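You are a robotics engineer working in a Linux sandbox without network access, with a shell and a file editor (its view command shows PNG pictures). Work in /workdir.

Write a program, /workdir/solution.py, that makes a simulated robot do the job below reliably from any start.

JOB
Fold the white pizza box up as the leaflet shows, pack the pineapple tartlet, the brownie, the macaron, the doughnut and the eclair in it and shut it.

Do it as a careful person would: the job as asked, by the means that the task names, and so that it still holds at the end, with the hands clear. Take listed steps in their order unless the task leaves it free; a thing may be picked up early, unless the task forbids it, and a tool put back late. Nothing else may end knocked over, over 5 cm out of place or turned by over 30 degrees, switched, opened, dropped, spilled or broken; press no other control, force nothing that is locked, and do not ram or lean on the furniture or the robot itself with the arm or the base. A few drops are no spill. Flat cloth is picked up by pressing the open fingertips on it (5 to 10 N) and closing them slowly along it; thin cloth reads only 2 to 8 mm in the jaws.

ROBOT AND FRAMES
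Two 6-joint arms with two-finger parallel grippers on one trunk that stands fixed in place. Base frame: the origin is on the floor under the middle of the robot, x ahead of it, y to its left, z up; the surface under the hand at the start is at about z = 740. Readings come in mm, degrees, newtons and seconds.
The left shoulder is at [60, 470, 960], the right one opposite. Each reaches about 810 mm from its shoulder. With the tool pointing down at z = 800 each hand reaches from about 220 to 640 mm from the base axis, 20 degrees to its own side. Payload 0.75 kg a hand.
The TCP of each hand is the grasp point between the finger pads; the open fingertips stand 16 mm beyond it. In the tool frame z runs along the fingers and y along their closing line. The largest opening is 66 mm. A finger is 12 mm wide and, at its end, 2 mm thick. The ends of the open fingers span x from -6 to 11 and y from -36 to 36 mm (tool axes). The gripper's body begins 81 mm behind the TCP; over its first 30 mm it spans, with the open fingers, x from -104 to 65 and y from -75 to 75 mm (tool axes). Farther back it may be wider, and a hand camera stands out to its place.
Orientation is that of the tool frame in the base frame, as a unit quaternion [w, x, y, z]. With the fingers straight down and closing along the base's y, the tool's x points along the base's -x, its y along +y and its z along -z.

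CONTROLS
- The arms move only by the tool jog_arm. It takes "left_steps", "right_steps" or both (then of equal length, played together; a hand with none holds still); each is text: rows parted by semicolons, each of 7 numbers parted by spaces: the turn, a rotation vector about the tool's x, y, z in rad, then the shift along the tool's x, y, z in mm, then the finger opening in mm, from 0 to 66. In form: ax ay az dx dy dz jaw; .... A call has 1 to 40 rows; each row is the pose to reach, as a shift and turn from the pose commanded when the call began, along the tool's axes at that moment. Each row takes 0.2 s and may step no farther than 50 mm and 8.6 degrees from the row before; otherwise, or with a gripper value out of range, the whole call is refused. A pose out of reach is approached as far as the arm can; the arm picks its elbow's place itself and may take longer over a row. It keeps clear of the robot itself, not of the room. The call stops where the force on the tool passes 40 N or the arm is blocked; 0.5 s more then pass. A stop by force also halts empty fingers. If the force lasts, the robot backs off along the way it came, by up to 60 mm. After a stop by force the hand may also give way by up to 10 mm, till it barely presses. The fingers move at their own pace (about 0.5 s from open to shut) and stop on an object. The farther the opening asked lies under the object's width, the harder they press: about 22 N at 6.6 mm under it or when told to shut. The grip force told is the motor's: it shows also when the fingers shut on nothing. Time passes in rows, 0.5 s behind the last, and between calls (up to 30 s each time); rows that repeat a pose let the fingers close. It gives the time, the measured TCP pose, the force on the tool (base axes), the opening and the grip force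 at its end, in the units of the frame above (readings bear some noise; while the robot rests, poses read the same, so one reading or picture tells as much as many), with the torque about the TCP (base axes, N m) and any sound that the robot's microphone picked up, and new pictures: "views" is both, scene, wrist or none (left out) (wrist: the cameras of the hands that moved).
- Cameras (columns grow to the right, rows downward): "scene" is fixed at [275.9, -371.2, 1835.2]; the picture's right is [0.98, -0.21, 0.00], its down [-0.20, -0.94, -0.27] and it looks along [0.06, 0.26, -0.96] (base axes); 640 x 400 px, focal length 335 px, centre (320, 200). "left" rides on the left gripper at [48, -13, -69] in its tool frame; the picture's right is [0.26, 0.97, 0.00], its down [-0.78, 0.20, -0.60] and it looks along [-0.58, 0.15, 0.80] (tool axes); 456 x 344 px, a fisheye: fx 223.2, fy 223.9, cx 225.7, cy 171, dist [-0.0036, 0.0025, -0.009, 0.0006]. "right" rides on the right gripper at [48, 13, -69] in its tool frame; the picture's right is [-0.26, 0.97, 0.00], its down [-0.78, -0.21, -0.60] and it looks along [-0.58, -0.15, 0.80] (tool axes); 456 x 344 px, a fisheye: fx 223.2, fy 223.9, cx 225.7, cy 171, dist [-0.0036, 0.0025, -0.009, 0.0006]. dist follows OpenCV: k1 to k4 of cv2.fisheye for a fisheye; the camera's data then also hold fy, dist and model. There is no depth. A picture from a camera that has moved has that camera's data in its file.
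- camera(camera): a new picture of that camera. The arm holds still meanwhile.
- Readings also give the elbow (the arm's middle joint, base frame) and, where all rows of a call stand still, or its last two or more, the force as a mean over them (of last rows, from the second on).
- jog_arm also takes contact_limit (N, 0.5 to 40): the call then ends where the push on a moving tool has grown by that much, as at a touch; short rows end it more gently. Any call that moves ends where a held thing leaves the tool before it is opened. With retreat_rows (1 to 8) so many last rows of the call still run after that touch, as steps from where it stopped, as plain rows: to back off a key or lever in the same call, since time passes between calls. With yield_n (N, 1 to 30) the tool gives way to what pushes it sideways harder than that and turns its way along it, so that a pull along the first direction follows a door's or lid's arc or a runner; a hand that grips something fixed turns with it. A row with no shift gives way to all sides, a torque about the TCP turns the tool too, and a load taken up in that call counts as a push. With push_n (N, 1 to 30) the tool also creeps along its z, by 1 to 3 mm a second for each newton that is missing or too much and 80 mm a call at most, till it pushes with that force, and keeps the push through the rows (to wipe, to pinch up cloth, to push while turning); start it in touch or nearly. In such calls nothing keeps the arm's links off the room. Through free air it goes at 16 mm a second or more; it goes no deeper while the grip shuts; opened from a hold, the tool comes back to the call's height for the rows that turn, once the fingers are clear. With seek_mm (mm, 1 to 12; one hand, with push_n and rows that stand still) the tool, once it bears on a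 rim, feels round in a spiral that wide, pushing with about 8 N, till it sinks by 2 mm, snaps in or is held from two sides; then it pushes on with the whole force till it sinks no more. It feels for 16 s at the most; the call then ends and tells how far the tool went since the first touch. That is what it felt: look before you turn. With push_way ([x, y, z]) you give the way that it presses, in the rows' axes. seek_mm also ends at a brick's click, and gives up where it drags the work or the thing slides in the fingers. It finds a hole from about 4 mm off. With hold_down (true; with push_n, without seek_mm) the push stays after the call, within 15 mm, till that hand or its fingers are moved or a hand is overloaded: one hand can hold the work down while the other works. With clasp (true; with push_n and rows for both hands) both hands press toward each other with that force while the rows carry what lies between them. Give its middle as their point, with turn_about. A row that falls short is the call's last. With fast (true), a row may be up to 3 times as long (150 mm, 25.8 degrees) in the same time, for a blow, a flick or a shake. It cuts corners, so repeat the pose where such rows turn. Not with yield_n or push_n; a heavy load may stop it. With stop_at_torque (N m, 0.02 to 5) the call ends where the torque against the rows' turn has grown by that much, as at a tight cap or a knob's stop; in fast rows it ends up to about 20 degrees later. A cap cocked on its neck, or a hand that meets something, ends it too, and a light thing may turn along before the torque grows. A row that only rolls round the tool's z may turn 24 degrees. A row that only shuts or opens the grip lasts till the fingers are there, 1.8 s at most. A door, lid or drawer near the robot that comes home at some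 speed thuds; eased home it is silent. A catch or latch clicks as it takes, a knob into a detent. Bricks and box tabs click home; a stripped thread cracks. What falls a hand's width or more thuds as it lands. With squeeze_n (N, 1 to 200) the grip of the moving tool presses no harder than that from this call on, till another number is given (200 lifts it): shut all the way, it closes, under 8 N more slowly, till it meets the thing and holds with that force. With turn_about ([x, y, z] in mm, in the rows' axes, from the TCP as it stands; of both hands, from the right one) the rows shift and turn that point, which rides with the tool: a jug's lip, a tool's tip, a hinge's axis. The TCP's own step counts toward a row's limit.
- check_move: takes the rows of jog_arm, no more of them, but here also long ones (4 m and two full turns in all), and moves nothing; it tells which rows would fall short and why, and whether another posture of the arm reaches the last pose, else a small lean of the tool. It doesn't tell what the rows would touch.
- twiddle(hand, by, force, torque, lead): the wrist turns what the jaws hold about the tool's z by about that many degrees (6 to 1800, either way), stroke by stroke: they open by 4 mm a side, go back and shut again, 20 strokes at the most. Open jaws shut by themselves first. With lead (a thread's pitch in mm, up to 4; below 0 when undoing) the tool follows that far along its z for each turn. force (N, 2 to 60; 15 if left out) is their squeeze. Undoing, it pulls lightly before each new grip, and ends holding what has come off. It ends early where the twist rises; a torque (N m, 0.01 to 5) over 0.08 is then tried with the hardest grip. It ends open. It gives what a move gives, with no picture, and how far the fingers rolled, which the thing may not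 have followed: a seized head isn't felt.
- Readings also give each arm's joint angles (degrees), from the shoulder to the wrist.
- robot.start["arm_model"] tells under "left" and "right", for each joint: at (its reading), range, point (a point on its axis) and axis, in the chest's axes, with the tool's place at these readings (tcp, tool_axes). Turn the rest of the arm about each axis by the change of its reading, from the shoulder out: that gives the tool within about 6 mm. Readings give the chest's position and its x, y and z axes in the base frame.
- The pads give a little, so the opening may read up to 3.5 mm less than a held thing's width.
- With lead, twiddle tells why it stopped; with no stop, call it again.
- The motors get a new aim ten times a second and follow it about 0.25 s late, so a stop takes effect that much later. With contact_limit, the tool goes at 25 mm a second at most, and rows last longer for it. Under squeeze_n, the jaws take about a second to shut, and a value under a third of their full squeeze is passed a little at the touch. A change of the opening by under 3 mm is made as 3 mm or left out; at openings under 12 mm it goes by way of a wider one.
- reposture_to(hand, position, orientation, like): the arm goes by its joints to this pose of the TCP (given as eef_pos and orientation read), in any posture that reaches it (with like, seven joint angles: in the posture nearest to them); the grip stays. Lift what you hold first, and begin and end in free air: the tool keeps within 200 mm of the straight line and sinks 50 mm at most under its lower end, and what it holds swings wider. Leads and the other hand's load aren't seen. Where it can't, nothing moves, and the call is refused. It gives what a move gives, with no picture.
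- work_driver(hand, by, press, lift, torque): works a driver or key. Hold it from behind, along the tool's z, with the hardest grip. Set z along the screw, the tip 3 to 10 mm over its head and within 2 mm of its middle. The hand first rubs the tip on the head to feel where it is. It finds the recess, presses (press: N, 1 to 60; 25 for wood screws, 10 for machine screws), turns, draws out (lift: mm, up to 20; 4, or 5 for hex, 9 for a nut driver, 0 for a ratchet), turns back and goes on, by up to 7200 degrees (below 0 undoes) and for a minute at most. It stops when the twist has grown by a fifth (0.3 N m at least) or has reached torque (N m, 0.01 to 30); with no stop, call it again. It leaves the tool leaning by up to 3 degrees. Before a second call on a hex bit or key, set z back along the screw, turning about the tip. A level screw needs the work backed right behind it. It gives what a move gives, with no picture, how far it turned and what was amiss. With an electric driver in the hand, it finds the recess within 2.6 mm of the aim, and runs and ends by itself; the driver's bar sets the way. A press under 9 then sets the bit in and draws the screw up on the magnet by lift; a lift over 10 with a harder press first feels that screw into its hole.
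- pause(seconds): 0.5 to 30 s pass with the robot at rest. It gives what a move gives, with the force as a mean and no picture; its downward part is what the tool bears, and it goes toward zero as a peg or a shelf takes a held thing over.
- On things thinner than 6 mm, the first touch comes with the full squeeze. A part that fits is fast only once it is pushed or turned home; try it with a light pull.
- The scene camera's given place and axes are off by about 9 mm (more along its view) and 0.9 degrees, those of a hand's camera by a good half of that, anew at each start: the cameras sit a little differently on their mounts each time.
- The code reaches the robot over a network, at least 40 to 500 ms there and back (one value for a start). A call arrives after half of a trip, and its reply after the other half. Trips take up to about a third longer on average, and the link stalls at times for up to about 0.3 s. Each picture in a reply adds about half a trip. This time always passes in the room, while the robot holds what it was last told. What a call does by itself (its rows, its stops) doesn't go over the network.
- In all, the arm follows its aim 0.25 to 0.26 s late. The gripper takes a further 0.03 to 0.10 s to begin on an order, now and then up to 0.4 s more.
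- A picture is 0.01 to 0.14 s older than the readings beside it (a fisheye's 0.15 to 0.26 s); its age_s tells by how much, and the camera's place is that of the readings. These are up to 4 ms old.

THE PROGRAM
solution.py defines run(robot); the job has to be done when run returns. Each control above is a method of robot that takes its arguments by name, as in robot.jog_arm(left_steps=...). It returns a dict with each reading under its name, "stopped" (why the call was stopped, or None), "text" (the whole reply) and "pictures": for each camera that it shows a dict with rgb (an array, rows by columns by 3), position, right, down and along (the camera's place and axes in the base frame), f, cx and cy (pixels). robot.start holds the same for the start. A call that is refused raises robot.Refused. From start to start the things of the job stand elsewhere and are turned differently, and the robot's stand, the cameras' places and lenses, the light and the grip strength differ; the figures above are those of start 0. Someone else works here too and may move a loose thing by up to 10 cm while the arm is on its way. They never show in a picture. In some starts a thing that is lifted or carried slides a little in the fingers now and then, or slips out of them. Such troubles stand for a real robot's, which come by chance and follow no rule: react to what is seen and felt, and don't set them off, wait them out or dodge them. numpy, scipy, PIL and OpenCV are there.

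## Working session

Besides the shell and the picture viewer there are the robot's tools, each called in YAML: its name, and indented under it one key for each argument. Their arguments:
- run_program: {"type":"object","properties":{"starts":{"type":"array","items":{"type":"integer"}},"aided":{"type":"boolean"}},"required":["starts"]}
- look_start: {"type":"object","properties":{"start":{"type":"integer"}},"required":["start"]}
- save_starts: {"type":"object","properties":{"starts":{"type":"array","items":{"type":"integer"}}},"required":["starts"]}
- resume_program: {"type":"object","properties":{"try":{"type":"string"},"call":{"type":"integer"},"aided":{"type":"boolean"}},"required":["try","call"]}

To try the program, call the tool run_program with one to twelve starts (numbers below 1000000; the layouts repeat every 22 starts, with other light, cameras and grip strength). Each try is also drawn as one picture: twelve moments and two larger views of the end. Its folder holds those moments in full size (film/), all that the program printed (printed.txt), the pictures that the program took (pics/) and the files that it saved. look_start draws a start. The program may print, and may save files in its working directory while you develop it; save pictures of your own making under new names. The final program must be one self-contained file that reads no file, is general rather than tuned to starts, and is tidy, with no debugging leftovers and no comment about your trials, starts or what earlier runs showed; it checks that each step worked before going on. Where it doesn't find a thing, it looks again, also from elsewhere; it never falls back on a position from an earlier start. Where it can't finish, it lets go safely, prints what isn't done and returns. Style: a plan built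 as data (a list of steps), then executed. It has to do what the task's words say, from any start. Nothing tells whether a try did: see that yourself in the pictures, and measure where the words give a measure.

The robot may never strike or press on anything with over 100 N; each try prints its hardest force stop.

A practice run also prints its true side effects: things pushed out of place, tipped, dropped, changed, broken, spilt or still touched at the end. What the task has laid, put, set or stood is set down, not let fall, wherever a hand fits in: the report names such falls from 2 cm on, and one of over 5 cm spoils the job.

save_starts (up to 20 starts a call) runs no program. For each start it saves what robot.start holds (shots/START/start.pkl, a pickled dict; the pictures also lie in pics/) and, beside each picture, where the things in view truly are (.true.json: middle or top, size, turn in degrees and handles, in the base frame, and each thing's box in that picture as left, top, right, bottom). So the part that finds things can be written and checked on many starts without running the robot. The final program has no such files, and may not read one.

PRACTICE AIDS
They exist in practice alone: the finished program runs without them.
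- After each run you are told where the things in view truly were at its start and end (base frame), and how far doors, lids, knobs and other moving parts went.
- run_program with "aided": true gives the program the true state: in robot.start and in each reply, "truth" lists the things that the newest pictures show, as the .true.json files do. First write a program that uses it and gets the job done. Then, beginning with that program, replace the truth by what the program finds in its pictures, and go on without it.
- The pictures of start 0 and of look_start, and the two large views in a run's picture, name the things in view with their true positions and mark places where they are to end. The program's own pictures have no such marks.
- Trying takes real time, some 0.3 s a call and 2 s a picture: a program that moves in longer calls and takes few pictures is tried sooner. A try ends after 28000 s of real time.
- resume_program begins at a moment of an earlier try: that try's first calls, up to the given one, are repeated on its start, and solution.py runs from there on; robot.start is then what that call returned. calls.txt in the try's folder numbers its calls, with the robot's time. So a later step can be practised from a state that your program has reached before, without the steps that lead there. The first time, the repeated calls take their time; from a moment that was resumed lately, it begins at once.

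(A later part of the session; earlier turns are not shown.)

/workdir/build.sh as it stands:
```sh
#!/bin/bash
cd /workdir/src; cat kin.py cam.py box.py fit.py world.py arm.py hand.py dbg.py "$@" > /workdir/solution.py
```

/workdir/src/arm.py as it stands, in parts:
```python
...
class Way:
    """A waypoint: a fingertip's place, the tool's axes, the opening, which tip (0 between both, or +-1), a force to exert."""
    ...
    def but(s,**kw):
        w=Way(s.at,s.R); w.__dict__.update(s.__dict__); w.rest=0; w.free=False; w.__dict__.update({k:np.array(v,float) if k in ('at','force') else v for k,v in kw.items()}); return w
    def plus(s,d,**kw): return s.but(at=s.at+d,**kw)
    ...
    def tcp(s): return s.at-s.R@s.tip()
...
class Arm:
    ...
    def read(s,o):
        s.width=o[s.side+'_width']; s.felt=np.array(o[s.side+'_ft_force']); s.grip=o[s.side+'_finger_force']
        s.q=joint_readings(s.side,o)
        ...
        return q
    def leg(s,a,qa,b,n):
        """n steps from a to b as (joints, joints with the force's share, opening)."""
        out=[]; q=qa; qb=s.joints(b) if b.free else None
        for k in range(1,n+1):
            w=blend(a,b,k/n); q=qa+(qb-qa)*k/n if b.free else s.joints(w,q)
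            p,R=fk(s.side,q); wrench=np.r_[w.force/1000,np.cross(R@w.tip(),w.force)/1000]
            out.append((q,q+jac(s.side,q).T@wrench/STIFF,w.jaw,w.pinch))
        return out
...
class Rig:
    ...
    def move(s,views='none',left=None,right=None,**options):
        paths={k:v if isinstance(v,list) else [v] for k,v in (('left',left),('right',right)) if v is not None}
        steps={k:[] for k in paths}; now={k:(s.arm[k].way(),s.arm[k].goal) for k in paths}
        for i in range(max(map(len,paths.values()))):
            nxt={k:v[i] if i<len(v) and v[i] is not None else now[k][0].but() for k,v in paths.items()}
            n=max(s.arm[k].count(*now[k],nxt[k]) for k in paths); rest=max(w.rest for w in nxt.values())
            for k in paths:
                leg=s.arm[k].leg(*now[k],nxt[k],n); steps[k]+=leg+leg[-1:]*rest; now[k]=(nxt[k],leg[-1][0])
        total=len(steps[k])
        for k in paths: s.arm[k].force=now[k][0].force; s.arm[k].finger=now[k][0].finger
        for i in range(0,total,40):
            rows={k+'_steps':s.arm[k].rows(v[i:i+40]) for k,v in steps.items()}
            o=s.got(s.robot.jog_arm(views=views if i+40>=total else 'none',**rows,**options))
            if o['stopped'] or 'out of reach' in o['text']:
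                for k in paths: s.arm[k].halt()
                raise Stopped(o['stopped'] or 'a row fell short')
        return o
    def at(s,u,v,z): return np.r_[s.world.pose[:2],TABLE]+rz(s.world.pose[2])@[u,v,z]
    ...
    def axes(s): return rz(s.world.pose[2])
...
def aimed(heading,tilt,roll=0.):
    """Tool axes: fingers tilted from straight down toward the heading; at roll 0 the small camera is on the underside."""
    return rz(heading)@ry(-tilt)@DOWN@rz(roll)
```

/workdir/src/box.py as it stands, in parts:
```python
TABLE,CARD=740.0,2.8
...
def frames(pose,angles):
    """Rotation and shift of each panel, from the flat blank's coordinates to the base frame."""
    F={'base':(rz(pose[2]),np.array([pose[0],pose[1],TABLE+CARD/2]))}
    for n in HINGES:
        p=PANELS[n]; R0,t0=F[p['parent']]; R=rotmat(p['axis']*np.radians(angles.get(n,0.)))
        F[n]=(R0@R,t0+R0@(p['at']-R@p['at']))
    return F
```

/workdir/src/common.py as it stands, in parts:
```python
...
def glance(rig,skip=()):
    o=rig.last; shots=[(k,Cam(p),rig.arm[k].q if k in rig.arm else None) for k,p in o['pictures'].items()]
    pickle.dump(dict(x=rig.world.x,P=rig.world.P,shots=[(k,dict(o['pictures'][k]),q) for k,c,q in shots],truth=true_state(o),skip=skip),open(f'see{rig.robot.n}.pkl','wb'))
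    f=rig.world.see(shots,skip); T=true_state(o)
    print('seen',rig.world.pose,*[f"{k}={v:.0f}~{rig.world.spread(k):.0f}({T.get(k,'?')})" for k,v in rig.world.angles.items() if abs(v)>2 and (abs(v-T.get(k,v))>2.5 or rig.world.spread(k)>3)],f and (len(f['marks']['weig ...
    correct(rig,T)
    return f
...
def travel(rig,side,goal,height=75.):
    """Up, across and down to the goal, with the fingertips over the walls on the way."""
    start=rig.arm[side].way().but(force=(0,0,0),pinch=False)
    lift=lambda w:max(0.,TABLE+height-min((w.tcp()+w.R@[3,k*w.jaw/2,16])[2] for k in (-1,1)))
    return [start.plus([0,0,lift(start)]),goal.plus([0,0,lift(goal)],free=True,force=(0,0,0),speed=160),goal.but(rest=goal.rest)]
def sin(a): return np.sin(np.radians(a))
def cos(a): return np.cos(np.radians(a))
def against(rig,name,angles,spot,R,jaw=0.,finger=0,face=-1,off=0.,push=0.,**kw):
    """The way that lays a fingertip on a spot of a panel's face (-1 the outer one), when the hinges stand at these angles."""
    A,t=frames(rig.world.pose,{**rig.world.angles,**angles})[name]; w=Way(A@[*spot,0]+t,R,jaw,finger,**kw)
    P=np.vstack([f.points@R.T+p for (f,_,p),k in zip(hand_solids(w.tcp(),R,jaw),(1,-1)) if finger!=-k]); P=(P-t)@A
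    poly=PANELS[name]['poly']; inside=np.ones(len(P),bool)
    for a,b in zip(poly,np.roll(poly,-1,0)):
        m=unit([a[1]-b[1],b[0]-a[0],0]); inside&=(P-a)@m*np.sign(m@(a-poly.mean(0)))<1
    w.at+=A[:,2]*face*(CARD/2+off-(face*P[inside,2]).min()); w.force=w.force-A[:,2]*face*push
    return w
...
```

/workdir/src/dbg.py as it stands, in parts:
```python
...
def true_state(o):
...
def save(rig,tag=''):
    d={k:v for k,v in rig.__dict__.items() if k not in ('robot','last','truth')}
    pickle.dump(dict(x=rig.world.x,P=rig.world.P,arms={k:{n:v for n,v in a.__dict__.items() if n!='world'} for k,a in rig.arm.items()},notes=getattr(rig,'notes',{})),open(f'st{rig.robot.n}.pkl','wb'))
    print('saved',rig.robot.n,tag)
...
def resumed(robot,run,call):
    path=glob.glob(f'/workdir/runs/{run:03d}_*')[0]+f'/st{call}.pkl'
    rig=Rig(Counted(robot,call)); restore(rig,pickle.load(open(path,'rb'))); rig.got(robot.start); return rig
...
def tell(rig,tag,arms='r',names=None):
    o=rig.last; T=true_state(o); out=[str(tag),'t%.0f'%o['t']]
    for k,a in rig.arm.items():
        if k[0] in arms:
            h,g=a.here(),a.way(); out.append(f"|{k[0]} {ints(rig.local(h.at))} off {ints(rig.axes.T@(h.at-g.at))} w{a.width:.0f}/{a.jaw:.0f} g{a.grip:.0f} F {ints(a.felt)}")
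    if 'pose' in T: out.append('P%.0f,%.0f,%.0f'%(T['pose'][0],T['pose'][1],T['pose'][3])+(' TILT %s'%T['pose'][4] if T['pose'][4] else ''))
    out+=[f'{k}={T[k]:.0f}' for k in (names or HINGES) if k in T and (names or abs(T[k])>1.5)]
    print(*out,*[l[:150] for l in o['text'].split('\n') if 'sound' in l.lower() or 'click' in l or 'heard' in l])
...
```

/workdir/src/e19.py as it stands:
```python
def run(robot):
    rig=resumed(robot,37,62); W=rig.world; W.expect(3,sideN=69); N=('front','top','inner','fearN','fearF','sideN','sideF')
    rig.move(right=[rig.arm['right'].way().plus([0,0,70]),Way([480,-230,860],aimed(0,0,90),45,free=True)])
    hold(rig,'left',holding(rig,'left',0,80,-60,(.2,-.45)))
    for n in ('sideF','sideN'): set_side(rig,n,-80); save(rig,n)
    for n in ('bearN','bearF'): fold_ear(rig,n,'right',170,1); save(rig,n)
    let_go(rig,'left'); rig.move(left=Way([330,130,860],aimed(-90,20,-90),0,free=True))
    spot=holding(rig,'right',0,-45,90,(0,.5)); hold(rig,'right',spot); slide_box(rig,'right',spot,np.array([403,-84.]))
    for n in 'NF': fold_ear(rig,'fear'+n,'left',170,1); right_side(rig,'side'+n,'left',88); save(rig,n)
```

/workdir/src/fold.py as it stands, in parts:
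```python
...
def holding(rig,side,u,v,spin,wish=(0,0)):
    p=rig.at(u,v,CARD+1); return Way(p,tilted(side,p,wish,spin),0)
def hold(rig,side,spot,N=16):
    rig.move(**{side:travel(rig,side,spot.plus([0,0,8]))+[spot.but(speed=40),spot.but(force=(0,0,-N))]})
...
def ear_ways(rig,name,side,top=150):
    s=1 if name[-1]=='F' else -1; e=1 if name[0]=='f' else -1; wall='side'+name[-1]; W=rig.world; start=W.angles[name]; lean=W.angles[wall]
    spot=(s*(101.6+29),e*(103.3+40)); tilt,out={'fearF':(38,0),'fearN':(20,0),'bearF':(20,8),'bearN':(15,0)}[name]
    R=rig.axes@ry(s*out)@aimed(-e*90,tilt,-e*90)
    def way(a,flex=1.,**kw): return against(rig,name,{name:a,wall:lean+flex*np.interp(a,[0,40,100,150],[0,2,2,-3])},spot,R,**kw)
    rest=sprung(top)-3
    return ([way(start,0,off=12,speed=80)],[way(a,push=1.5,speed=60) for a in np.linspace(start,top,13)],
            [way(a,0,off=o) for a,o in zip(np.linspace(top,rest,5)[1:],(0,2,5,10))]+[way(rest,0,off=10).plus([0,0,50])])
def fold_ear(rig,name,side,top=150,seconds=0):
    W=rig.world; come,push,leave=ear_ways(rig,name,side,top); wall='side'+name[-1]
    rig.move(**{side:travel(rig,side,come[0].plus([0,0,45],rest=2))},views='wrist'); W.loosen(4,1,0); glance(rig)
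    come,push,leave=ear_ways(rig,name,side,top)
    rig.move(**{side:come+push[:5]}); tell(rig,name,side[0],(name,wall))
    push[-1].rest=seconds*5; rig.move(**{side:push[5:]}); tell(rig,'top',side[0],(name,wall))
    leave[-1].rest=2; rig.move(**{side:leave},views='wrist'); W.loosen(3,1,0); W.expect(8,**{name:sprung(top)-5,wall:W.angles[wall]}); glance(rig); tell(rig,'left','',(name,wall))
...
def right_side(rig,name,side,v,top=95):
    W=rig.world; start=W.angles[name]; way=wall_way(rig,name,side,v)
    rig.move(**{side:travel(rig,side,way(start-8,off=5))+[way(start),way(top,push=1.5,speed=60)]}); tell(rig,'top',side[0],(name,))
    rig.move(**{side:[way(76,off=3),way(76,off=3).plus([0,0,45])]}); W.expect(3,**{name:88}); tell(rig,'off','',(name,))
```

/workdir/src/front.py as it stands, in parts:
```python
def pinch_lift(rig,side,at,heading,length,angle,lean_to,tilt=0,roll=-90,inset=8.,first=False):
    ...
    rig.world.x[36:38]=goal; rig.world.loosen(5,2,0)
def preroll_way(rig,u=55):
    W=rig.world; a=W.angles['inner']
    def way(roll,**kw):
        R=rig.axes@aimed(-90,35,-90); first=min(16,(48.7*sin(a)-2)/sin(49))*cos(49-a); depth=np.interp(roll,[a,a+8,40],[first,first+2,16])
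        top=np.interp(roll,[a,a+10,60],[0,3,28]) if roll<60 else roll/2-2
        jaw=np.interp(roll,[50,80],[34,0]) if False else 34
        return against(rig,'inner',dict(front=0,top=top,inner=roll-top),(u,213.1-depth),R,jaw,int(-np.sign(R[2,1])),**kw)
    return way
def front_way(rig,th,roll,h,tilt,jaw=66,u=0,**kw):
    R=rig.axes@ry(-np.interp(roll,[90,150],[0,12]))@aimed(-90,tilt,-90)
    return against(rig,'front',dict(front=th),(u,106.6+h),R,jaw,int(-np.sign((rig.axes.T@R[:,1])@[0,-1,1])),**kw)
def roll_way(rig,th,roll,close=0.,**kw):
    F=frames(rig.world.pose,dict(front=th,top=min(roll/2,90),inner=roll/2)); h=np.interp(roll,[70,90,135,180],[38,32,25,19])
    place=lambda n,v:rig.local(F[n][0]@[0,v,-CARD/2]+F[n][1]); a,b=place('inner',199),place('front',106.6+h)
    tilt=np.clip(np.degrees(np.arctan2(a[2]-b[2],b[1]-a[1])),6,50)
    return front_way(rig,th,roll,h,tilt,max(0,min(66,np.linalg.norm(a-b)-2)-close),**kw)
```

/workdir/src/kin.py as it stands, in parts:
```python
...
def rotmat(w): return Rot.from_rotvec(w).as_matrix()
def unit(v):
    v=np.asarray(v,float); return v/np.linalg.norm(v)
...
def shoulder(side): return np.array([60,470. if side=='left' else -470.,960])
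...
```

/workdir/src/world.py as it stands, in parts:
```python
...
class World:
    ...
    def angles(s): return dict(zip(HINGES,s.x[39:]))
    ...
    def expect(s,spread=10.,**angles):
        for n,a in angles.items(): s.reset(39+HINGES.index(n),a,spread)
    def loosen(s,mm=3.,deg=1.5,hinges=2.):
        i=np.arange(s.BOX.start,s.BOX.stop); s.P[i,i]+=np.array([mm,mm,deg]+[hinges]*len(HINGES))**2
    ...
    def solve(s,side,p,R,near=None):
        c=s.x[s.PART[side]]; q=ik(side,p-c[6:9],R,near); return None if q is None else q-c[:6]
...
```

```bash
cd /workdir && python - <<'EOF'
s=open('/workdir/src/front.py').read()
i=s.index('def preroll_way'); j=s.index('def front_way')
s=s[:i]+'''def preroll_way(rig,u=55):
    W=rig.world; a=W.angles['inner']; R=rig.axes@aimed(-90,35,-90)
    def way(roll,**kw):
        first=min(16,(48.7*sin(a)-2)/sin(49))*cos(49-a); depth=np.interp(roll,[a,a+8,40],[first,first+2,16])
        top=np.interp(roll,[a,a+10,60,180],[0,3,28,88])
        return against(rig,'inner',dict(front=0,top=top,inner=roll-top),(u,213.1-depth),R,26,int(-np.sign(R[2,1])),**kw)
    return way
def corner_way(rig,th,roll,tilt,off=0.,**kw):
    F=frames(rig.world.pose,dict(front=th,top=roll/2,inner=roll/2)); R=rig.axes@aimed(-90,tilt,-90)
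    along=rig.axes@[0,-sin(tilt+5.6),-cos(tilt+5.6)]; normal=rig.axes@[0,-cos(tilt+5.6),sin(tilt+5.6)]
    corner=min((F['top'][0]@[0,v,-CARD/2]+F['top'][1] for v in (157.6,164.4)),key=lambda p:p@normal)
    deep=min(12,(corner[2]-TABLE-1)/-along[2])
    return Way(corner+along*deep-normal*.5+rig.axes@[0,off,0],R,66,int(-np.sign(R[2,1])),**kw)
'''+s[j:]
open('/workdir/src/front.py','w').write(s)
EOF
cat >> src/e19.py <<'EOF'
    pinch_lift(rig,'left',(22,164.4),90,48.7,0,30,tilt=-14,roll=90,first=True); W.loosen(4,1,0); W.expect(3,inner=6); glance(rig); tell(rig,'lifted','l',N); save(rig)
    W.expect(2,inner=true_state(rig.last).get('inner',5.5)); way=preroll_way(rig); w=way(W.angles['inner'],off=3); z=w.R[:,2]
    rig.move(left=travel(rig,'left',w.plus(-z*22)))
    hold(rig,'right',Way(rig.at(-5,128,CARD+1.5),rig.axes@aimed(90,45,90),0),18); tell(rig,'hold','r',N)
    rig.move(left=w.but(speed=40)); tell(rig,'under','l',N)
    for part in np.array_split(np.linspace(W.angles['inner'],144,21),3):
        ways=[way(x,push=2,speed=60) for x in part]; ways[-1].rest=10*(part[-1]>140); rig.move(left=ways); tell(rig,int(part[-1]),'l',N)
    rig.move(left=[way(x,off=o) for x,o in ((120,0),(95,1),(70,4))]+[way(66,off=4).plus(-z*30,rest=2)],views='wrist')
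    W.loosen(3,1,0); W.expect(5,top=33,inner=35); glance(rig); tell(rig,'rolled','',N); save(rig)
    roll=W.angles['top']+W.angles['inner']
    hold(rig,'right',holding(rig,'right',0,-45,90,(0,.5)),20)
    rig.move(left=travel(rig,'left',corner_way(rig,0,roll,35,off=10).plus([0,0,3]))+[corner_way(rig,0,roll,35,speed=40)]); tell(rig,'corner','l',N)
    rig.move(left=[corner_way(rig,th,roll,np.interp(th,[5,40],[35,50]),speed=50) for th in (3,6,10,15,20,30,40)]); tell(rig,40,'l',N)
    rig.move(left=[front_way(rig,th,roll,40,50,speed=50) for th in (50,60,70,80,87)],views='wrist'); tell(rig,87,'l',N); save(rig)
    if true_state(rig.last).get('front',80)<70: return
    for part in ([75,90],[105],[120],[135],[150],[165],[180]):
        rig.move(left=[roll_way(rig,np.interp(x,[100,170],[87,90]),x,speed=40) for x in part],views='wrist' if part[-1] in (135,180) else 'none'); tell(rig,part[-1],'l',N)
    save(rig)
    rig.move(left=rig.arm['left'].way().but(pinch=True,rest=4),squeeze_n=200); tell(rig,'pinch','l',N)
    rig.move(left=rig.arm['left'].way().but(pinch=False,jaw=40,rest=3),views='wrist'); tell(rig,'open','l',N); save(rig)
EOF
./build.sh common.py fold.py front.py e19.py && python dry.py 8 f | tail -28
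```

```text
27 fold_ear 637 | right bearF -1 finger- 6/10
28 fold_ear 638 | right sideF 1 finger- 8/14
30 let_go 624 | left base -1 finger+ 6/12
32 hold 622 | right base -1 finger+ 27/28
33 slide_box 674 | right base -1 finger+ 13/14
35 fold_ear 637 | left platform-18 6 camera 2/11 | left fearN -3 finger+ 4/11
38 right_side 657 | left platform-18 5 camera 6/10 | left sideN -4 finger+ 8/10 | left fearN -2 finger+ 8/10
39 right_side 658 | left sideN 0 finger+ 0/3 | left fearN 2 finger+ 0/3
41 fold_ear 637 | left fearF -4 finger+ 6/13
42 fold_ear 638 | left sideF -1 finger+ 12/13 | left fearF 2 finger+ 8/13
44 right_side 657 | left sideF -3 finger+ 10/11 | left fearF -4 finger+ 10/11
45 right_side 658 | left sideF 0 finger- 0/3 | left fearF 1 finger+ 0/3
47 pinch_lift 666 | left front -1 finger- 12/13 | left top 1 finger- 12/13
48 pinch_lift 667 | left front -1 finger- 5/6 | left top 1 finger- 5/6 | left inner 0 finger+ 5/6
49 pinch_lift 670 | left front -1 finger- 10/11 | left top 0 finger- 10/11 | left inner -1 finger+ 4/11
50 pinch_lift 670 | left front -1 finger- 7/8 | left top 0 finger- 0/8
51 pinch_lift 671 | left front -1 finger- 8/17 | left top 0 finger- 0/17
53 hold 622 | right front 0 finger- 32/33
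54 run 710 | left inner 1 finger+ 2/3
55 run 712 | left inner 0 finger+ 0/7
57 run 712 | hands-15 -2 finger-/rail 16/17
58 run 713 | hands-15 4 finger-/rail 0/7
59 hold 622 | right base -1 finger+ 36/37
60 run 717 | left inner 0 finger+ 8/9 | left front 3 finger+ 8/9 | left top 0 finger+ 8/9
61 run 718 | left front 1 finger+ 2/7 | left top -2 finger+ 0/7 | left inner -7 finger+ 6/7
62 run 719 | left inner -8 finger+ 0/5
71 run 725 | hands-15 5 rail/mount 4/5
time 220 calls 72 pics 17
```

resume_program:
  try: "037_start10"
  call: 62
  aided: true

```text
start 10: the program crashed; ended at 290 s after 41 calls; force stops 0; side effects: sweets box is still touched; picture: runs/047_start10/film.png
truly, at the start (base frame, mm): white pizza box middle [426.0, -47.0, 741.0], turned 176.0 degrees; pineapple tartlet middle [353.0, 271.0, 756.0], turned -76.0 degrees; white pizza box inside top [426.0, -49.0, 743.0], turned 176.0 degrees; brownie middle [329.0, 370.0, 755.0], turned -64.0 degrees; macaron middle [433.0, 284.0, 756.0], turned -76.0 degrees; doughnut middle [508.0, 310.0, 754.0], turned -76.0 degrees; eclair middle [449.0, 397.0, 755.0], turned -68.0 degrees; white pizza box right side middle [299.0, -37.0, 741.0], turned to 0.0 degrees (shut 90.0, open 0.0); white pizza box right front ear middle [310.0, 95.0, 741.0], turned to -0.0 degrees (shut 90.0, open 0.0); white pizza box front wall middle [436.0, 85.0, 741.0], turned to -0.0 degrees (shut 90.0, open 0.0); white pizza box wall top middle [439.0, 113.0, 741.0], turned to -0.0 degrees (shut 90.0, open 0.0); white pizza box right back ear middle [289.0, -169.0, 741.0], turned to 0.0 degrees (shut 90.0, open 0.0); white pizza box inner wall middle [441.0, 142.0, 741.0], turned to 0.0 degrees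 (shut 90.0, open 0.0); baking tray middle [417.0, 338.0, 746.0], turned -76.0 degrees; white pizza box back wall middle [416.0, -179.0, 741.0], turned to -0.0 degrees (shut 90.0, open 0.0); white pizza box left side middle [553.0, -57.0, 741.0], turned to 0.0 degrees (shut 90.0, open 0.0)
truly, at the end (base frame, mm): white pizza box middle [400.0, -84.0, 741.0], turned -178.0 degrees; pineapple tartlet middle [353.0, 271.0, 756.0], turned -76.0 degrees; white pizza box inside top [400.0, -86.0, 743.0], turned -178.0 degrees; brownie middle [329.0, 370.0, 755.0], turned -64.0 degrees; macaron middle [433.0, 284.0, 756.0], turned -76.0 degrees; doughnut middle [508.0, 310.0, 754.0], turned -76.0 degrees; eclair middle [449.0, 397.0, 755.0], turned -68.0 degrees; white pizza box left front ear middle [521.0, 44.0, 764.0], turned to -44.5 degrees (shut 90.0, open 0.0); white pizza box back wall middle [404.0, -217.0, 741.0], turned to 0.1 degrees (shut 90.0, open 0.0); white pizza box right back ear middle [331.0, -189.0, 766.0], turned to 92.0 degrees (shut 90.0, open 0.0); white pizza box left back ear middle [479.0, -184.0, 770.0], turned to 91.6 degrees (shut 90.0, open 0.0); white pizza box right side middle [299.0, -88.0, 767.0], turned to 92.0 degrees (shut 90.0, open 0.0); white pizza box left side middle [504.0, -81.0, 767.0], turned to 83.3 degrees (shut 90.0, open 0.0); white pizza box right front ear middle [325.0, 15.0, 766.0], turned to 92.7 degrees (shut 90.0, open 0.0); white pizza box front wall middle [395.0, 48.0, 742.0], turned to 0.0 degrees (shut 90.0, open 0.0); white pizza box wall top middle [395.0, 77.0, 742.0], turned to 0.3 degrees (shut 90.0, open 0.0)
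truly, parts that move: white pizza box right side turns from 90 (shut) to 0 (open) degrees: 0 at the start, 0 to 160.5 on the way, 92 at the end; white pizza box right front ear turns from 90 (shut) to 0 (open) degrees: -0 at the start, -76.7 to 172 on the way, 92.7 at the end; white pizza box front wall turns from 90 (shut) to 0 (open) degrees: -0 at the start, -0 to 0.1 on the way, 0 at the end; white pizza box wall top turns from 90 (shut) to 0 (open) degrees: -0 at the start, -0 to 0.3 on the way, 0.3 at the end; white pizza box right back ear turns from 90 (shut) to 0 (open) degrees: 0 at the start, -74.3 to 172 on the way, 92 at the end; white pizza box inner wall turns from 90 (shut) to 0 (open) degrees: 0 at the start, 0 to 0 on the way, -0 at the end; white pizza box back wall turns from 90 (shut) to 0 (open) degrees: -0 at the start, -0 to 0.2 on the way, 0.1 at the end; white pizza box left side turns from 90 (shut) to 0 (open) degrees: 0 at the start, 0 to 161.4 on the way, 83.3 at the end

seen [ 403.4 -106.7    1.8] sideN=80~2(83.0) sideF=86~1(83.3) (76, 0.7) [398.0, -104.0, 741.0, 2.0, 0]
left t253 P398,-104,2 bearF=92 sideF=83
saved 92 bearF
seen [406.6 -87.8   1.9] sideN=78~1(83.0) sideF=86~1(83.3) (87, 0.65) [400.0, -85.0, 741.0, 2.0, 0]
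fearN t275 |l -102,145,31 off 0,-1,1 w0/0 g25 F -8,8,4 P400,-85,2 fearN=17 sideN=92
top t280 |l -97,66,32 off -1,1,-1 w0/0 g26 F 2,0,3 P400,-85,2 fearN=172 sideN=76
seen [403.6 -86.3   1.8] sideN=80~1(77.0) sideF=86~1(83.3) (65, 0.77) [400.0, -85.0, 741.0, 2.0, 0]
left t282 P400,-85,2 fearN=93 sideN=77
top t284 |l -111,91,40 off -2,3,0 w0/0 g26 F -10,11,2 P400,-85,2 sideN=92
off t286 P400,-85,2 sideN=92
saved 102 N
seen [404.8 -85.5   1.5] sideN=88~3(92.0) sideF=86~1(83.3) (32, 0.82) [400.0, -84.0, 741.0, 2.0, 0]
Traceback (most recent call last):
  File "solution.py", line 705, in run
    for n in 'NF': fold_ear(rig,'fear'+n,'left',170,1); right_side(rig,'side'+n,'left',88); save(rig,n)
                   ~~~~~~~~^^^^^^^^^^^^^^^^^^^^^^^^^^^
  File "solution.py", line 637, in fold_ear
    rig.move(**{side:come+push[:5]}); tell(rig,name,side[0],(name,wall))
    ~~~~~~~~^^^^^^^^^^^^^^^^^^^^^^^^
  File "solution.py", line 415, in move
    n=max(s.arm[k].count(*now[k],nxt[k]) for k in paths); rest=max(w.rest for w in nxt.values())
  File "solution.py", line 415, in <genexpr>
    n=max(s.arm[k].count(*now[k],nxt[k]) for k in paths); rest=max(w.rest for w in nxt.values())
          ~~~~~~~~~~~~~~^^^^^^^^^^^^^^^^
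  File "solution.py", line 386, in count
    poses=[fk(s.side,q) for q in [qa]+[x[0] for x in s.leg(a,qa,b,n)]]
                                                     ~~~~~^^^^^^^^^^
  File "solution.py", line 378, in leg
    w=blend(a,b,k/n); q=qa+(qb-qa)*k/n if b.free else s.joints(w,q)
                                                      ~~~~~~~~^^^^^
  File "solution.py", line 372, in joints
    if q is None or q[2]<27 or q[4]<12 or np.any(q<LIM[:,0]+2) or np.any(q>LIM[:,1]-2): raise Trouble(f'{s.side} hand cannot reach {np.round(w.at)} {q}')
                                                                                        ^^^^^^^^^^^^^^^^^^^^^^^^^^^^^^^^^^^^^^^^^^^^^^^^^^^^^^^^^^^^^^^^^
<run_path>.Trouble: left hand cannot reach [565.  19. 781.] [32.1 69.3 32.  35.8 62.4 20.7]
```

```bash
cd /workdir && cat runs/047_start10/printed.txt | cut -c1-200 | head -110
```

```text
top t169 |r 79,-80,32 off 3,0,4 w46/45 g2 F 18,8,-4 P397,-105,2 sideF=130 fearF=0 bearF=-1
8 N at 129 t172 |r 76,-80,30 off -3,0,-2 w46/45 g1 F -7,-4,7 P397,-105,2 sideF=135 fearF=-1 bearF=-1
13 N at 135 t175 |r 74,-80,26 off -3,0,-3 w46/45 g2 F 10,5,13 P397,-105,2 sideF=142 fearF=-16 bearF=-15
18 N at 143 t177 |r 71,-80,22 off -2,0,-3 w46/45 g3 F 12,5,17 P397,-105,2 sideF=148 fearF=-33 bearF=-33
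22 N at 150 t180 |r 67,-80,16 off -3,0,-6 w47/45 g4 F 13,6,17 P397,-105,2 sideF=160 fearF=-74 bearF=-74
22 N at 161 t183 |r 67,-80,15 off 0,0,0 w46/45 g3 F 14,5,27 P397,-105,2 sideF=161 fearF=-79 bearF=-77
22 N at 163 t185 |r 67,-80,15 off 0,0,1 w46/45 g2 F 10,4,29 P397,-105,2 sideF=161 fearF=-79 bearF=-77
22 N at 163 t188 |r 67,-80,15 off 0,0,1 w46/45 g2 F 10,4,28 P397,-105,2 sideF=161 fearF=-79 bearF=-77
free t192 P397,-105,2 sideF=96 fearF=-44 bearF=-43
seen [ 403.9 -107.4    2.1] sideF=73~5(83.5) (81, 0.8) [399.0, -104.0, 741.0, 3.0, 0]
CORRECT bearF 0 -43.3
CORRECT sideF 73 83.5
CORRECT fearF 0 -45.7
off t194 P399,-104,3 sideF=84 fearF=-46 bearF=-43
saved 74 sideF
top t200 |r -76,-81,30 off -1,-1,2 w46/45 g1 F -11,-6,9 P399,-104,3 sideN=134 fearN=-0 bearN=-0
8 N at 135 t203 |r -77,-81,28 off -1,-1,-1 w46/45 g0 F -2,0,9 P399,-104,3 sideN=135 fearN=-1 bearN=-1
13 N at 139 t205 |r -75,-81,26 off -1,-1,-1 w46/45 g1 F -10,-4,10 P399,-104,3 sideN=139 fearN=-8 bearN=-8
18 N at 143 t208 |r -73,-81,23 off 0,-1,-2 w46/45 g2 F -11,-4,15 P399,-104,3 sideN=144 fearN=-21 bearN=-21
22 N at 148 t211 |r -72,-81,21 off -1,-1,-1 w46/45 g2 F -9,-2,20 P399,-104,3 sideN=148 fearN=-32 bearN=-32
22 N at 152 t213 |r -69,-81,17 off 1,-1,-3 w46/45 g0 F -7,0,16 P399,-104,3 sideN=156 fearN=-62 bearN=-62
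22 N at 159 t216 |r -68,-81,15 off -1,-1,-1 w46/45 g2 F -9,-4,20 P399,-104,3 sideN=160 fearN=-75 bearN=-74
22 N at 162 t218 |r -68,-81,15 off -1,-1,0 w46/45 g3 F -12,-8,24 P399,-104,3 sideN=160 fearN=-77 bearN=-74
free t222 P399,-104,3 sideN=95 fearN=-42 bearN=-41
seen [ 403.2 -106.3    2.1] sideN=73~5(83.0) (51, 0.79) [398.0, -104.0, 741.0, 2.0, 0]
CORRECT bearN 0 -40.9
CORRECT sideN 73 83.0
CORRECT fearN 0 -42.0
off t225 P398,-104,2 sideN=83 fearN=-42 bearN=-41
saved 84 sideN
seen [ 404.9 -107.1    2.2] (96, 0.75) [398.0, -104.0, 741.0, 2.0, 0]
bearN t233 |r -98,-147,31 off 1,-1,0 w0/0 g25 F -10,-4,3 P398,-104,2 bearN=20 sideN=92
top t237 |r -93,-66,32 off 1,-1,0 w0/0 g26 F 11,6,-6 P398,-104,2 bearN=172 sideN=83
seen [ 403.3 -106.7    2.1] sideN=80~2(83.0) (87, 0.71) [398.0, -104.0, 741.0, 2.0, 0]
left t240 P398,-104,2 bearN=92 sideN=83
saved 88 bearN
seen [ 402.3 -107.6    2. ] sideN=80~2(83.0) (36, 0.67) [398.0, -104.0, 741.0, 2.0, 0]
bearF t247 |r 92,-142,32 off -1,0,1 w0/0 g25 F 18,5,-5 P398,-104,2 bearF=25
top t251 |r 88,-69,35 off 2,-3,2 w0/0 g26 F -16,-8,4 P398,-104,2 bearF=171 sideF=84
seen [ 403.4 -106.7    1.8] sideN=80~2(83.0) sideF=86~1(83.3) (76, 0.7) [398.0, -104.0, 741.0, 2.0, 0]
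left t253 P398,-104,2 bearF=92 sideF=83
saved 92 bearF
seen [406.6 -87.8   1.9] sideN=78~1(83.0) sideF=86~1(83.3) (87, 0.65) [400.0, -85.0, 741.0, 2.0, 0]
fearN t275 |l -102,145,31 off 0,-1,1 w0/0 g25 F -8,8,4 P400,-85,2 fearN=17 sideN=92
top t280 |l -97,66,32 off -1,1,-1 w0/0 g26 F 2,0,3 P400,-85,2 fearN=172 sideN=76
seen [403.6 -86.3   1.8] sideN=80~1(77.0) sideF=86~1(83.3) (65, 0.77) [400.0, -85.0, 741.0, 2.0, 0]
left t282 P400,-85,2 fearN=93 sideN=77
top t284 |l -111,91,40 off -2,3,0 w0/0 g26 F -10,11,2 P400,-85,2 sideN=92
off t286 P400,-85,2 sideN=92
saved 102 N
seen [404.8 -85.5   1.5] sideN=88~3(92.0) sideF=86~1(83.3) (32, 0.82) [400.0, -84.0, 741.0, 2.0, 0]
Traceback (most recent call last):
  File "solution.py", line 705, in run
    for n in 'NF': fold_ear(rig,'fear'+n,'left',170,1); right_side(rig,'side'+n,'left',88); save(rig,n)
                   ~~~~~~~~^^^^^^^^^^^^^^^^^^^^^^^^^^^
  File "solution.py", line 637, in fold_ear
    rig.move(**{side:come+push[:5]}); tell(rig,name,side[0],(name,wall))
    ~~~~~~~~^^^^^^^^^^^^^^^^^^^^^^^^
  File "solution.py", line 415, in move
    n=max(s.arm[k].count(*now[k],nxt[k]) for k in paths); rest=max(w.rest for w in nxt.values())
  File "solution.py", line 415, in <genexpr>
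    n=max(s.arm[k].count(*now[k],nxt[k]) for k in paths); rest=max(w.rest for w in nxt.values())
          ~~~~~~~~~~~~~~^^^^^^^^^^^^^^^^
  File "solution.py", line 386, in count
    poses=[fk(s.side,q) for q in [qa]+[x[0] for x in s.leg(a,qa,b,n)]]
                                                     ~~~~~^^^^^^^^^^
  File "solution.py", line 378, in leg
    w=blend(a,b,k/n); q=qa+(qb-qa)*k/n if b.free else s.joints(w,q)
                                                      ~~~~~~~~^^^^^
  File "solution.py", line 372, in joints
    if q is None or q[2]<27 or q[4]<12 or np.any(q<LIM[:,0]+2) or np.any(q>LIM[:,1]-2): raise Trouble(f'{s.side} hand cannot reach {np.round(w.at)} {q}')
                                                                                        ^^^^^^^^^^^^^^^^^^^^^^^^^^^^^^^^^^^^^^^^^^^^^^^^^^^^^^^^^^^^^^^^^
<run_path>.Trouble: left hand cannot reach [565.  19. 781.] [32.1 69.3 32.  35.8 62.4 20.7]
```

```bash
cd /workdir
python - <<'EOF'
s=open('/workdir/src/common.py').read()
s=s.replace('''def against(rig,name,angles,spot,R,jaw=0.,finger=0,face=-1,off=0.,push=0.,**kw):''','''def eased(rig,side,w):
    """The tool axes of a way, leaned about the fingertip as little as the arm's reach demands."""
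    axis=np.cross([0,0,-1.],unit((w.at-shoulder(side))*[1,1,0]))
    for a in np.radians(np.arange(0,55,.5)):
        R=rotmat(axis*a)@w.R; q=rig.world.solve(side,w.but(R=R).tcp(),R)
        if q is not None and q[2]>31 and q[1]<65.5: break
    return R
def against(rig,name,angles,spot,R,jaw=0.,finger=0,face=-1,off=0.,push=0.,side=None,**kw):''')
s=s.replace('''w=Way(A@[*spot,0]+t,R,jaw,finger,**kw)
''','''w=Way(A@[*spot,0]+t,R,jaw,finger,**kw)
    if side: R=w.R=eased(rig,side,w.plus(A[:,2]*face*(off+8)))
''')
open('/workdir/src/common.py','w').write(s)
s=open('/workdir/src/fold.py').read()
s=s.replace("spot=(s*(101.6+29),e*(103.3+40)); tilt","spot=lambda a:(s*(101.6+29),e*(103.3+np.interp(a,[-45,40],[28,40]))); tilt")
s=s.replace("[0,2,2,-3])},spot,R,**kw)","[0,2,2,-3])},spot(a),R,side=side,**kw)")
open('/workdir/src/fold.py','w').write(s)
s=open('/workdir/src/e19.py').read()
i=s.index("    pinch_lift(")
s="""def run(robot):
    rig=resumed(robot,47,102); W=rig.world; N=('front','top','inner','fearN','fearF','sideN','sideF')
    fold_ear(rig,'fearF','left',165,1); right_side(rig,'sideF','left',88); save(rig)
"""+s[i:]
open('/workdir/src/e20.py','w').write(s)
EOF
./build.sh common.py fold.py front.py e20.py && python dry.py 8 | tail -28
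```

```text
Traceback (most recent call last):
  File "/workdir/dry.py", line 57, in <module>
    g['run'](robot); print('time',round(robot.t),'calls',robot.calls,'pics',robot.pics)
    ~~~~~~~~^^^^^^^
  File "solution.py", line 707, in run
    fold_ear(rig,'fearF','left',165,1); right_side(rig,'sideF','left',88); save(rig)
    ~~~~~~~~^^^^^^^^^^^^^^^^^^^^^^^^^^
  File "solution.py", line 643, in fold_ear
    rig.move(**{side:travel(rig,side,come[0].plus([0,0,45],rest=2))},views='wrist'); W.loosen(4,1,0); glance(rig)
    ~~~~~~~~^^^^^^^^^^^^^^^^^^^^^^^^^^^^^^^^^^^^^^^^^^^^^^^^^^^^^^^^^^^^^^^^^^^^^^^
  File "solution.py", line 415, in move
    n=max(s.arm[k].count(*now[k],nxt[k]) for k in paths); rest=max(w.rest for w in nxt.values())
  File "solution.py", line 415, in <genexpr>
    n=max(s.arm[k].count(*now[k],nxt[k]) for k in paths); rest=max(w.rest for w in nxt.values())
          ~~~~~~~~~~~~~~^^^^^^^^^^^^^^^^
  File "solution.py", line 386, in count
    poses=[fk(s.side,q) for q in [qa]+[x[0] for x in s.leg(a,qa,b,n)]]
                                                     ~~~~~^^^^^^^^^^
  File "solution.py", line 376, in leg
    out=[]; q=qa; qb=s.joints(b) if b.free else None
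                     ~~~~~~~~^^^
  File "solution.py", line 372, in joints
    if q is None or q[2]<27 or q[4]<12 or np.any(q<LIM[:,0]+2) or np.any(q>LIM[:,1]-2): raise Trouble(f'{s.side} hand cannot reach {np.round(w.at)} {q}')
                                                                                        ^^^^^^^^^^^^^^^^^^^^^^^^^^^^^^^^^^^^^^^^^^^^^^^^^^^^^^^^^^^^^^^^^
dry.Trouble: left hand cannot reach [560.   5. 815.] [33.6 68.3 27.4 33.7 66.  25.8]
```

```bash
cd /workdir && python - <<'EOF'
s=open('/workdir/src/common.py').read()
i=s.index('def eased'); j=s.index('def against')
s=s[:i]+s[j:]
s=s.replace("R=w.R=eased(rig,side,w.plus(A[:,2]*face*(off+8)))","R=w.R=rig.arm[side].eased(w.plus(A[:,2]*face*(off+8))).R")
open('/workdir/src/common.py','w').write(s)
s=open('/workdir/src/arm.py').read()
s=s.replace('''    def leg(s,a,qa,b,n):''','''    def eased(s,w):
        """The way, leaned about its fingertip as little as the arm's reach demands."""
        axis=np.cross([0,0,-1.],unit((w.at-shoulder(s.side))*[1,1,0]))
        for a in np.radians(np.arange(0,55,.5)):
            e=w.but(R=rotmat(axis*a)@w.R,rest=w.rest,free=w.free); q=s.world.solve(s.side,e.tcp(),e.R)
            if q is not None and q[2]>29 and q[1]<67: return e
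        return w
    def leg(s,a,qa,b,n):''')
s=s.replace("nxt={k:v[i] if i<len(v)","nxt={k:s.arm[k].eased(v[i]) if i<len(v)")
open('/workdir/src/arm.py','w').write(s)
EOF
./build.sh common.py fold.py front.py e20.py && python dry.py 8 | tail -28
```

```text
17 run 714 | hands-15 -2 finger-/rail 16/17
18 run 715 | hands-15 4 finger-/rail 0/7
31 run 727 | hands-15 5 rail/mount 4/5
time 87 calls 32 pics 9
```

resume_program:
  try: "047_start10"
  call: 102
  aided: true

```text
start 10: the program ran to its end; ended at 357 s after 23 calls; force stops 0; side effects: sweets box is still touched; picture: runs/048_start10/film.png
truly, at the start (base frame, mm): white pizza box middle [426.0, -47.0, 741.0], turned 176.0 degrees; pineapple tartlet middle [353.0, 271.0, 756.0], turned -76.0 degrees; white pizza box inside top [426.0, -49.0, 743.0], turned 176.0 degrees; brownie middle [329.0, 370.0, 755.0], turned -64.0 degrees; macaron middle [433.0, 284.0, 756.0], turned -76.0 degrees; doughnut middle [508.0, 310.0, 754.0], turned -76.0 degrees; eclair middle [449.0, 397.0, 755.0], turned -68.0 degrees; white pizza box right side middle [299.0, -37.0, 741.0], turned to 0.0 degrees (shut 90.0, open 0.0); white pizza box right front ear middle [310.0, 95.0, 741.0], turned to -0.0 degrees (shut 90.0, open 0.0); white pizza box front wall middle [436.0, 85.0, 741.0], turned to -0.0 degrees (shut 90.0, open 0.0); white pizza box wall top middle [439.0, 113.0, 741.0], turned to -0.0 degrees (shut 90.0, open 0.0); white pizza box right back ear middle [289.0, -169.0, 741.0], turned to 0.0 degrees (shut 90.0, open 0.0); white pizza box inner wall middle [441.0, 142.0, 741.0], turned to 0.0 degrees (shut 90.0, open 0.0); baking tray middle [417.0, 338.0, 746.0], turned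 -76.0 degrees; white pizza box back wall middle [416.0, -179.0, 741.0], turned to -0.0 degrees (shut 90.0, open 0.0); white pizza box left side middle [553.0, -57.0, 741.0], turned to 0.0 degrees (shut 90.0, open 0.0)
truly, at the end (base frame, mm): white pizza box middle [394.0, -94.0, 741.0], turned -179.0 degrees; pineapple tartlet middle [353.0, 271.0, 756.0], turned -76.0 degrees; white pizza box inside top [394.0, -96.0, 743.0], turned -179.0 degrees; brownie middle [329.0, 370.0, 755.0], turned -64.0 degrees; macaron middle [433.0, 284.0, 756.0], turned -76.0 degrees; doughnut middle [508.0, 310.0, 754.0], turned -76.0 degrees; eclair middle [449.0, 397.0, 755.0], turned -68.0 degrees; white pizza box front wall middle [391.0, 38.0, 742.0], turned to 0.2 degrees (shut 90.0, open 0.0); white pizza box left front ear middle [463.0, 11.0, 766.0], turned to 88.9 degrees (shut 90.0, open 0.0); white pizza box left back ear middle [468.0, -195.0, 766.0], turned to 91.5 degrees (shut 90.0, open 0.0); white pizza box back wall middle [396.0, -226.0, 741.0], turned to 0.1 degrees (shut 90.0, open 0.0); white pizza box inner wall middle [391.0, 86.0, 761.0], turned to 51.9 degrees (shut 90.0, open 0.0); white pizza box wall top middle [391.0, 67.0, 742.0], turned to -1.6 degrees (shut 90.0, open 0.0); white pizza box right back ear middle [324.0, -198.0, 766.0], turned to 91.9 degrees (shut 90.0, open 0.0); white pizza box right front ear middle [321.0, 7.0, 766.0], turned to 92.6 degrees (shut 90.0, open 0.0); white pizza box left side middle [494.0, -92.0, 767.0], turned to 91.9 degrees (shut 90.0, open 0.0)
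truly, parts that move: white pizza box right side turns from 90 (shut) to 0 (open) degrees: 0 at the start, 0 to 160.5 on the way, 92 at the end; white pizza box right front ear turns from 90 (shut) to 0 (open) degrees: -0 at the start, -76.7 to 172 on the way, 92.6 at the end; white pizza box front wall turns from 90 (shut) to 0 (open) degrees: -0 at the start, -0.2 to 0.2 on the way, 0.2 at the end; white pizza box wall top turns from 90 (shut) to 0 (open) degrees: -0 at the start, -2.6 to 12 on the way, -1.6 at the end; white pizza box right back ear turns from 90 (shut) to 0 (open) degrees: 0 at the start, -74.3 to 172 on the way, 91.9 at the end; white pizza box inner wall turns from 90 (shut) to 0 (open) degrees: 0 at the start, 0 to 123.1 on the way, 51.9 at the end; white pizza box back wall turns from 90 (shut) to 0 (open) degrees: -0 at the start, -0 to 0.2 on the way, 0.1 at the end; white pizza box left side turns from 90 (shut) to 0 (open) degrees: 0 at the start, 0 to 161.4 on the way, 91.9 at the end
seen [404.8 -85.2   1.5] sideN=88~3(92.0) (34, 0.78) [400.0, -84.0, 741.0, 2.0, 0]
fearF t293 |l 93,141,33 off -1,0,2 w0/0 g26 F 15,-8,-6 P400,-84,2 fearF=20 sideF=92
top t297 |l 89,69,33 off 2,3,0 w0/0 g25 F -14,12,4 P400,-84,2 fearF=166 sideF=81
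seen [404.9 -85.9   1.7] sideN=88~3(92.0) (68, 0.76) [400.0, -84.0, 741.0, 2.0, 0]
left t300 P400,-84,2 fearF=89 sideF=80
top t302 |l 109,90,40 off 2,2,0 w0/0 g26 F 20,-13,-9 P400,-84,2 sideF=92
off t304 P400,-84,2 sideF=92
saved 108 
seen [405.  -86.1   1.8] sideN=88~3(92.0) sideF=88~3(91.9) (22, 0.79) [400.0, -84.0, 741.0, 2.0, 0]
pinch t312 |l 19,159,3 off -3,3,0 w53/56 g9 F -10,15,24 P400,-84,2 sideN=92 bearN=92 sideF=92 fearF=89 bearF=92
11.0 t315 |l 19,158,3 off -3,2,0 w52/52 g10 F -9,22,21 P400,-85,2 top=6 inner=9 sideN=92 bearN=92 sideF=92 fearF=89 bearF=92
30.0 t317 |l 19,158,3 off -3,2,0 w51/52 g10 F -9,23,20 P400,-85,2 top=12 inner=24 sideN=92 bearN=92 sideF=92 fearF=89 bearF=92
seen [402.8 -87.1   1.6] sideN=88~3(92.0) sideF=88~2(91.9) (21, 0.84) [400.0, -85.0, 741.0, 2.0, 0]
lifted t321 |l 23,156,36 off -1,-1,3 w66/66 g0 F 10,-11,-5 P400,-85,2 front=0 top=-0 inner=6 fearF=89 sideN=92 sideF=92
saved 114 
hold t332 |r -5,126,3 off 0,-2,-2 w0/0 g26 F -2,-1,20 P399,-86,2 front=-0 top=0 inner=6 fearN=93 fearF=89 sideN=92 sideF=92
under t333 |l 56,216,0 off 1,5,1 w26/26 g1 F -15,14,11 P399,-86,2 front=0 top=-0 inner=2 fearN=93 fearF=89 sideN=92 sideF=92
47 t335 |l 63,202,28 off 8,14,3 w27/26 g5 F -8,18,-1 P399,-90,0 front=-0 top=11 inner=22 fearN=93 fearF=89 sideN=92 sideF=92
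95 t337 |l 62,159,53 off 7,-2,14 w25/26 g0 F -7,10,12 P399,-90,0 front=-0 top=8 inner=82 fearN=93 fearF=89 sideN=92 sideF=92
144 t341 |l 56,136,28 off 1,1,0 w26/26 g0 F -7,9,6 P399,-90,0 front=-0 top=10 inner=123 fearN=93 fearF=89 sideN=92 sideF=92
seen [403.6 -90.9   0.2] top=33~5(1.7) inner=35~5(66.4) sideN=88~3(92.0) (23, 0.79) [399.0, -90.0, 742.0, 0.0, 0]
CORRECT top 33 1.7
CORRECT inner 35 66.4
rolled t343 P399,-90,0 front=-0 top=2 inner=66 fearN=93 fearF=89 sideN=92 sideF=92
saved 121 
corner t354 |l 2,161,5 off 2,-1,4 w66/66 g0 F -7,8,7 P394,-94,1 front=0 top=-3 inner=34 fearN=93 fearF=89 sideF=92
40 t356 |l 2,138,29 off 2,0,2 w66/66 g0 F 8,-9,-8 P394,-94,1 front=0 top=-2 inner=52 fearN=93 fearF=89 sideF=92
87 t357 |l -1,113,41 off -1,2,0 w66/66 g0 F -9,8,3 P394,-94,1 front=0 top=-2 inner=52 fearN=93 fearF=89 sideF=92
saved 125
```

```bash
cd /workdir && cat runs/048_start10/printed.txt | cut -c1-200 | head -28
```

```text
seen [404.8 -85.2   1.5] sideN=88~3(92.0) (34, 0.78) [400.0, -84.0, 741.0, 2.0, 0]
fearF t293 |l 93,141,33 off -1,0,2 w0/0 g26 F 15,-8,-6 P400,-84,2 fearF=20 sideF=92
top t297 |l 89,69,33 off 2,3,0 w0/0 g25 F -14,12,4 P400,-84,2 fearF=166 sideF=81
seen [404.9 -85.9   1.7] sideN=88~3(92.0) (68, 0.76) [400.0, -84.0, 741.0, 2.0, 0]
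left t300 P400,-84,2 fearF=89 sideF=80
top t302 |l 109,90,40 off 2,2,0 w0/0 g26 F 20,-13,-9 P400,-84,2 sideF=92
off t304 P400,-84,2 sideF=92
saved 108 
seen [405.  -86.1   1.8] sideN=88~3(92.0) sideF=88~3(91.9) (22, 0.79) [400.0, -84.0, 741.0, 2.0, 0]
pinch t312 |l 19,159,3 off -3,3,0 w53/56 g9 F -10,15,24 P400,-84,2 sideN=92 bearN=92 sideF=92 fearF=89 bearF=92
11.0 t315 |l 19,158,3 off -3,2,0 w52/52 g10 F -9,22,21 P400,-85,2 top=6 inner=9 sideN=92 bearN=92 sideF=92 fearF=89 bearF=92
30.0 t317 |l 19,158,3 off -3,2,0 w51/52 g10 F -9,23,20 P400,-85,2 top=12 inner=24 sideN=92 bearN=92 sideF=92 fearF=89 bearF=92
seen [402.8 -87.1   1.6] sideN=88~3(92.0) sideF=88~2(91.9) (21, 0.84) [400.0, -85.0, 741.0, 2.0, 0]
lifted t321 |l 23,156,36 off -1,-1,3 w66/66 g0 F 10,-11,-5 P400,-85,2 front=0 top=-0 inner=6 fearF=89 sideN=92 sideF=92
saved 114 
hold t332 |r -5,126,3 off 0,-2,-2 w0/0 g26 F -2,-1,20 P399,-86,2 front=-0 top=0 inner=6 fearN=93 fearF=89 sideN=92 sideF=92
under t333 |l 56,216,0 off 1,5,1 w26/26 g1 F -15,14,11 P399,-86,2 front=0 top=-0 inner=2 fearN=93 fearF=89 sideN=92 sideF=92
47 t335 |l 63,202,28 off 8,14,3 w27/26 g5 F -8,18,-1 P399,-90,0 front=-0 top=11 inner=22 fearN=93 fearF=89 sideN=92 sideF=92
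95 t337 |l 62,159,53 off 7,-2,14 w25/26 g0 F -7,10,12 P399,-90,0 front=-0 top=8 inner=82 fearN=93 fearF=89 sideN=92 sideF=92
144 t341 |l 56,136,28 off 1,1,0 w26/26 g0 F -7,9,6 P399,-90,0 front=-0 top=10 inner=123 fearN=93 fearF=89 sideN=92 sideF=92
seen [403.6 -90.9   0.2] top=33~5(1.7) inner=35~5(66.4) sideN=88~3(92.0) (23, 0.79) [399.0, -90.0, 742.0, 0.0, 0]
CORRECT top 33 1.7
CORRECT inner 35 66.4
rolled t343 P399,-90,0 front=-0 top=2 inner=66 fearN=93 fearF=89 sideN=92 sideF=92
saved 121 
corner t354 |l 2,161,5 off 2,-1,4 w66/66 g0 F -7,8,7 P394,-94,1 front=0 top=-3 inner=34 fearN=93 fearF=89 sideF=92
40 t356 |l 2,138,29 off 2,0,2 w66/66 g0 F 8,-9,-8 P394,-94,1 front=0 top=-2 inner=52 fearN=93 fearF=89 sideF=92
87 t357 |l -1,113,41 off -1,2,0 w66/66 g0 F -9,8,3 P394,-94,1 front=0 top=-2 inner=52 fearN=93 fearF=89 sideF=92
```

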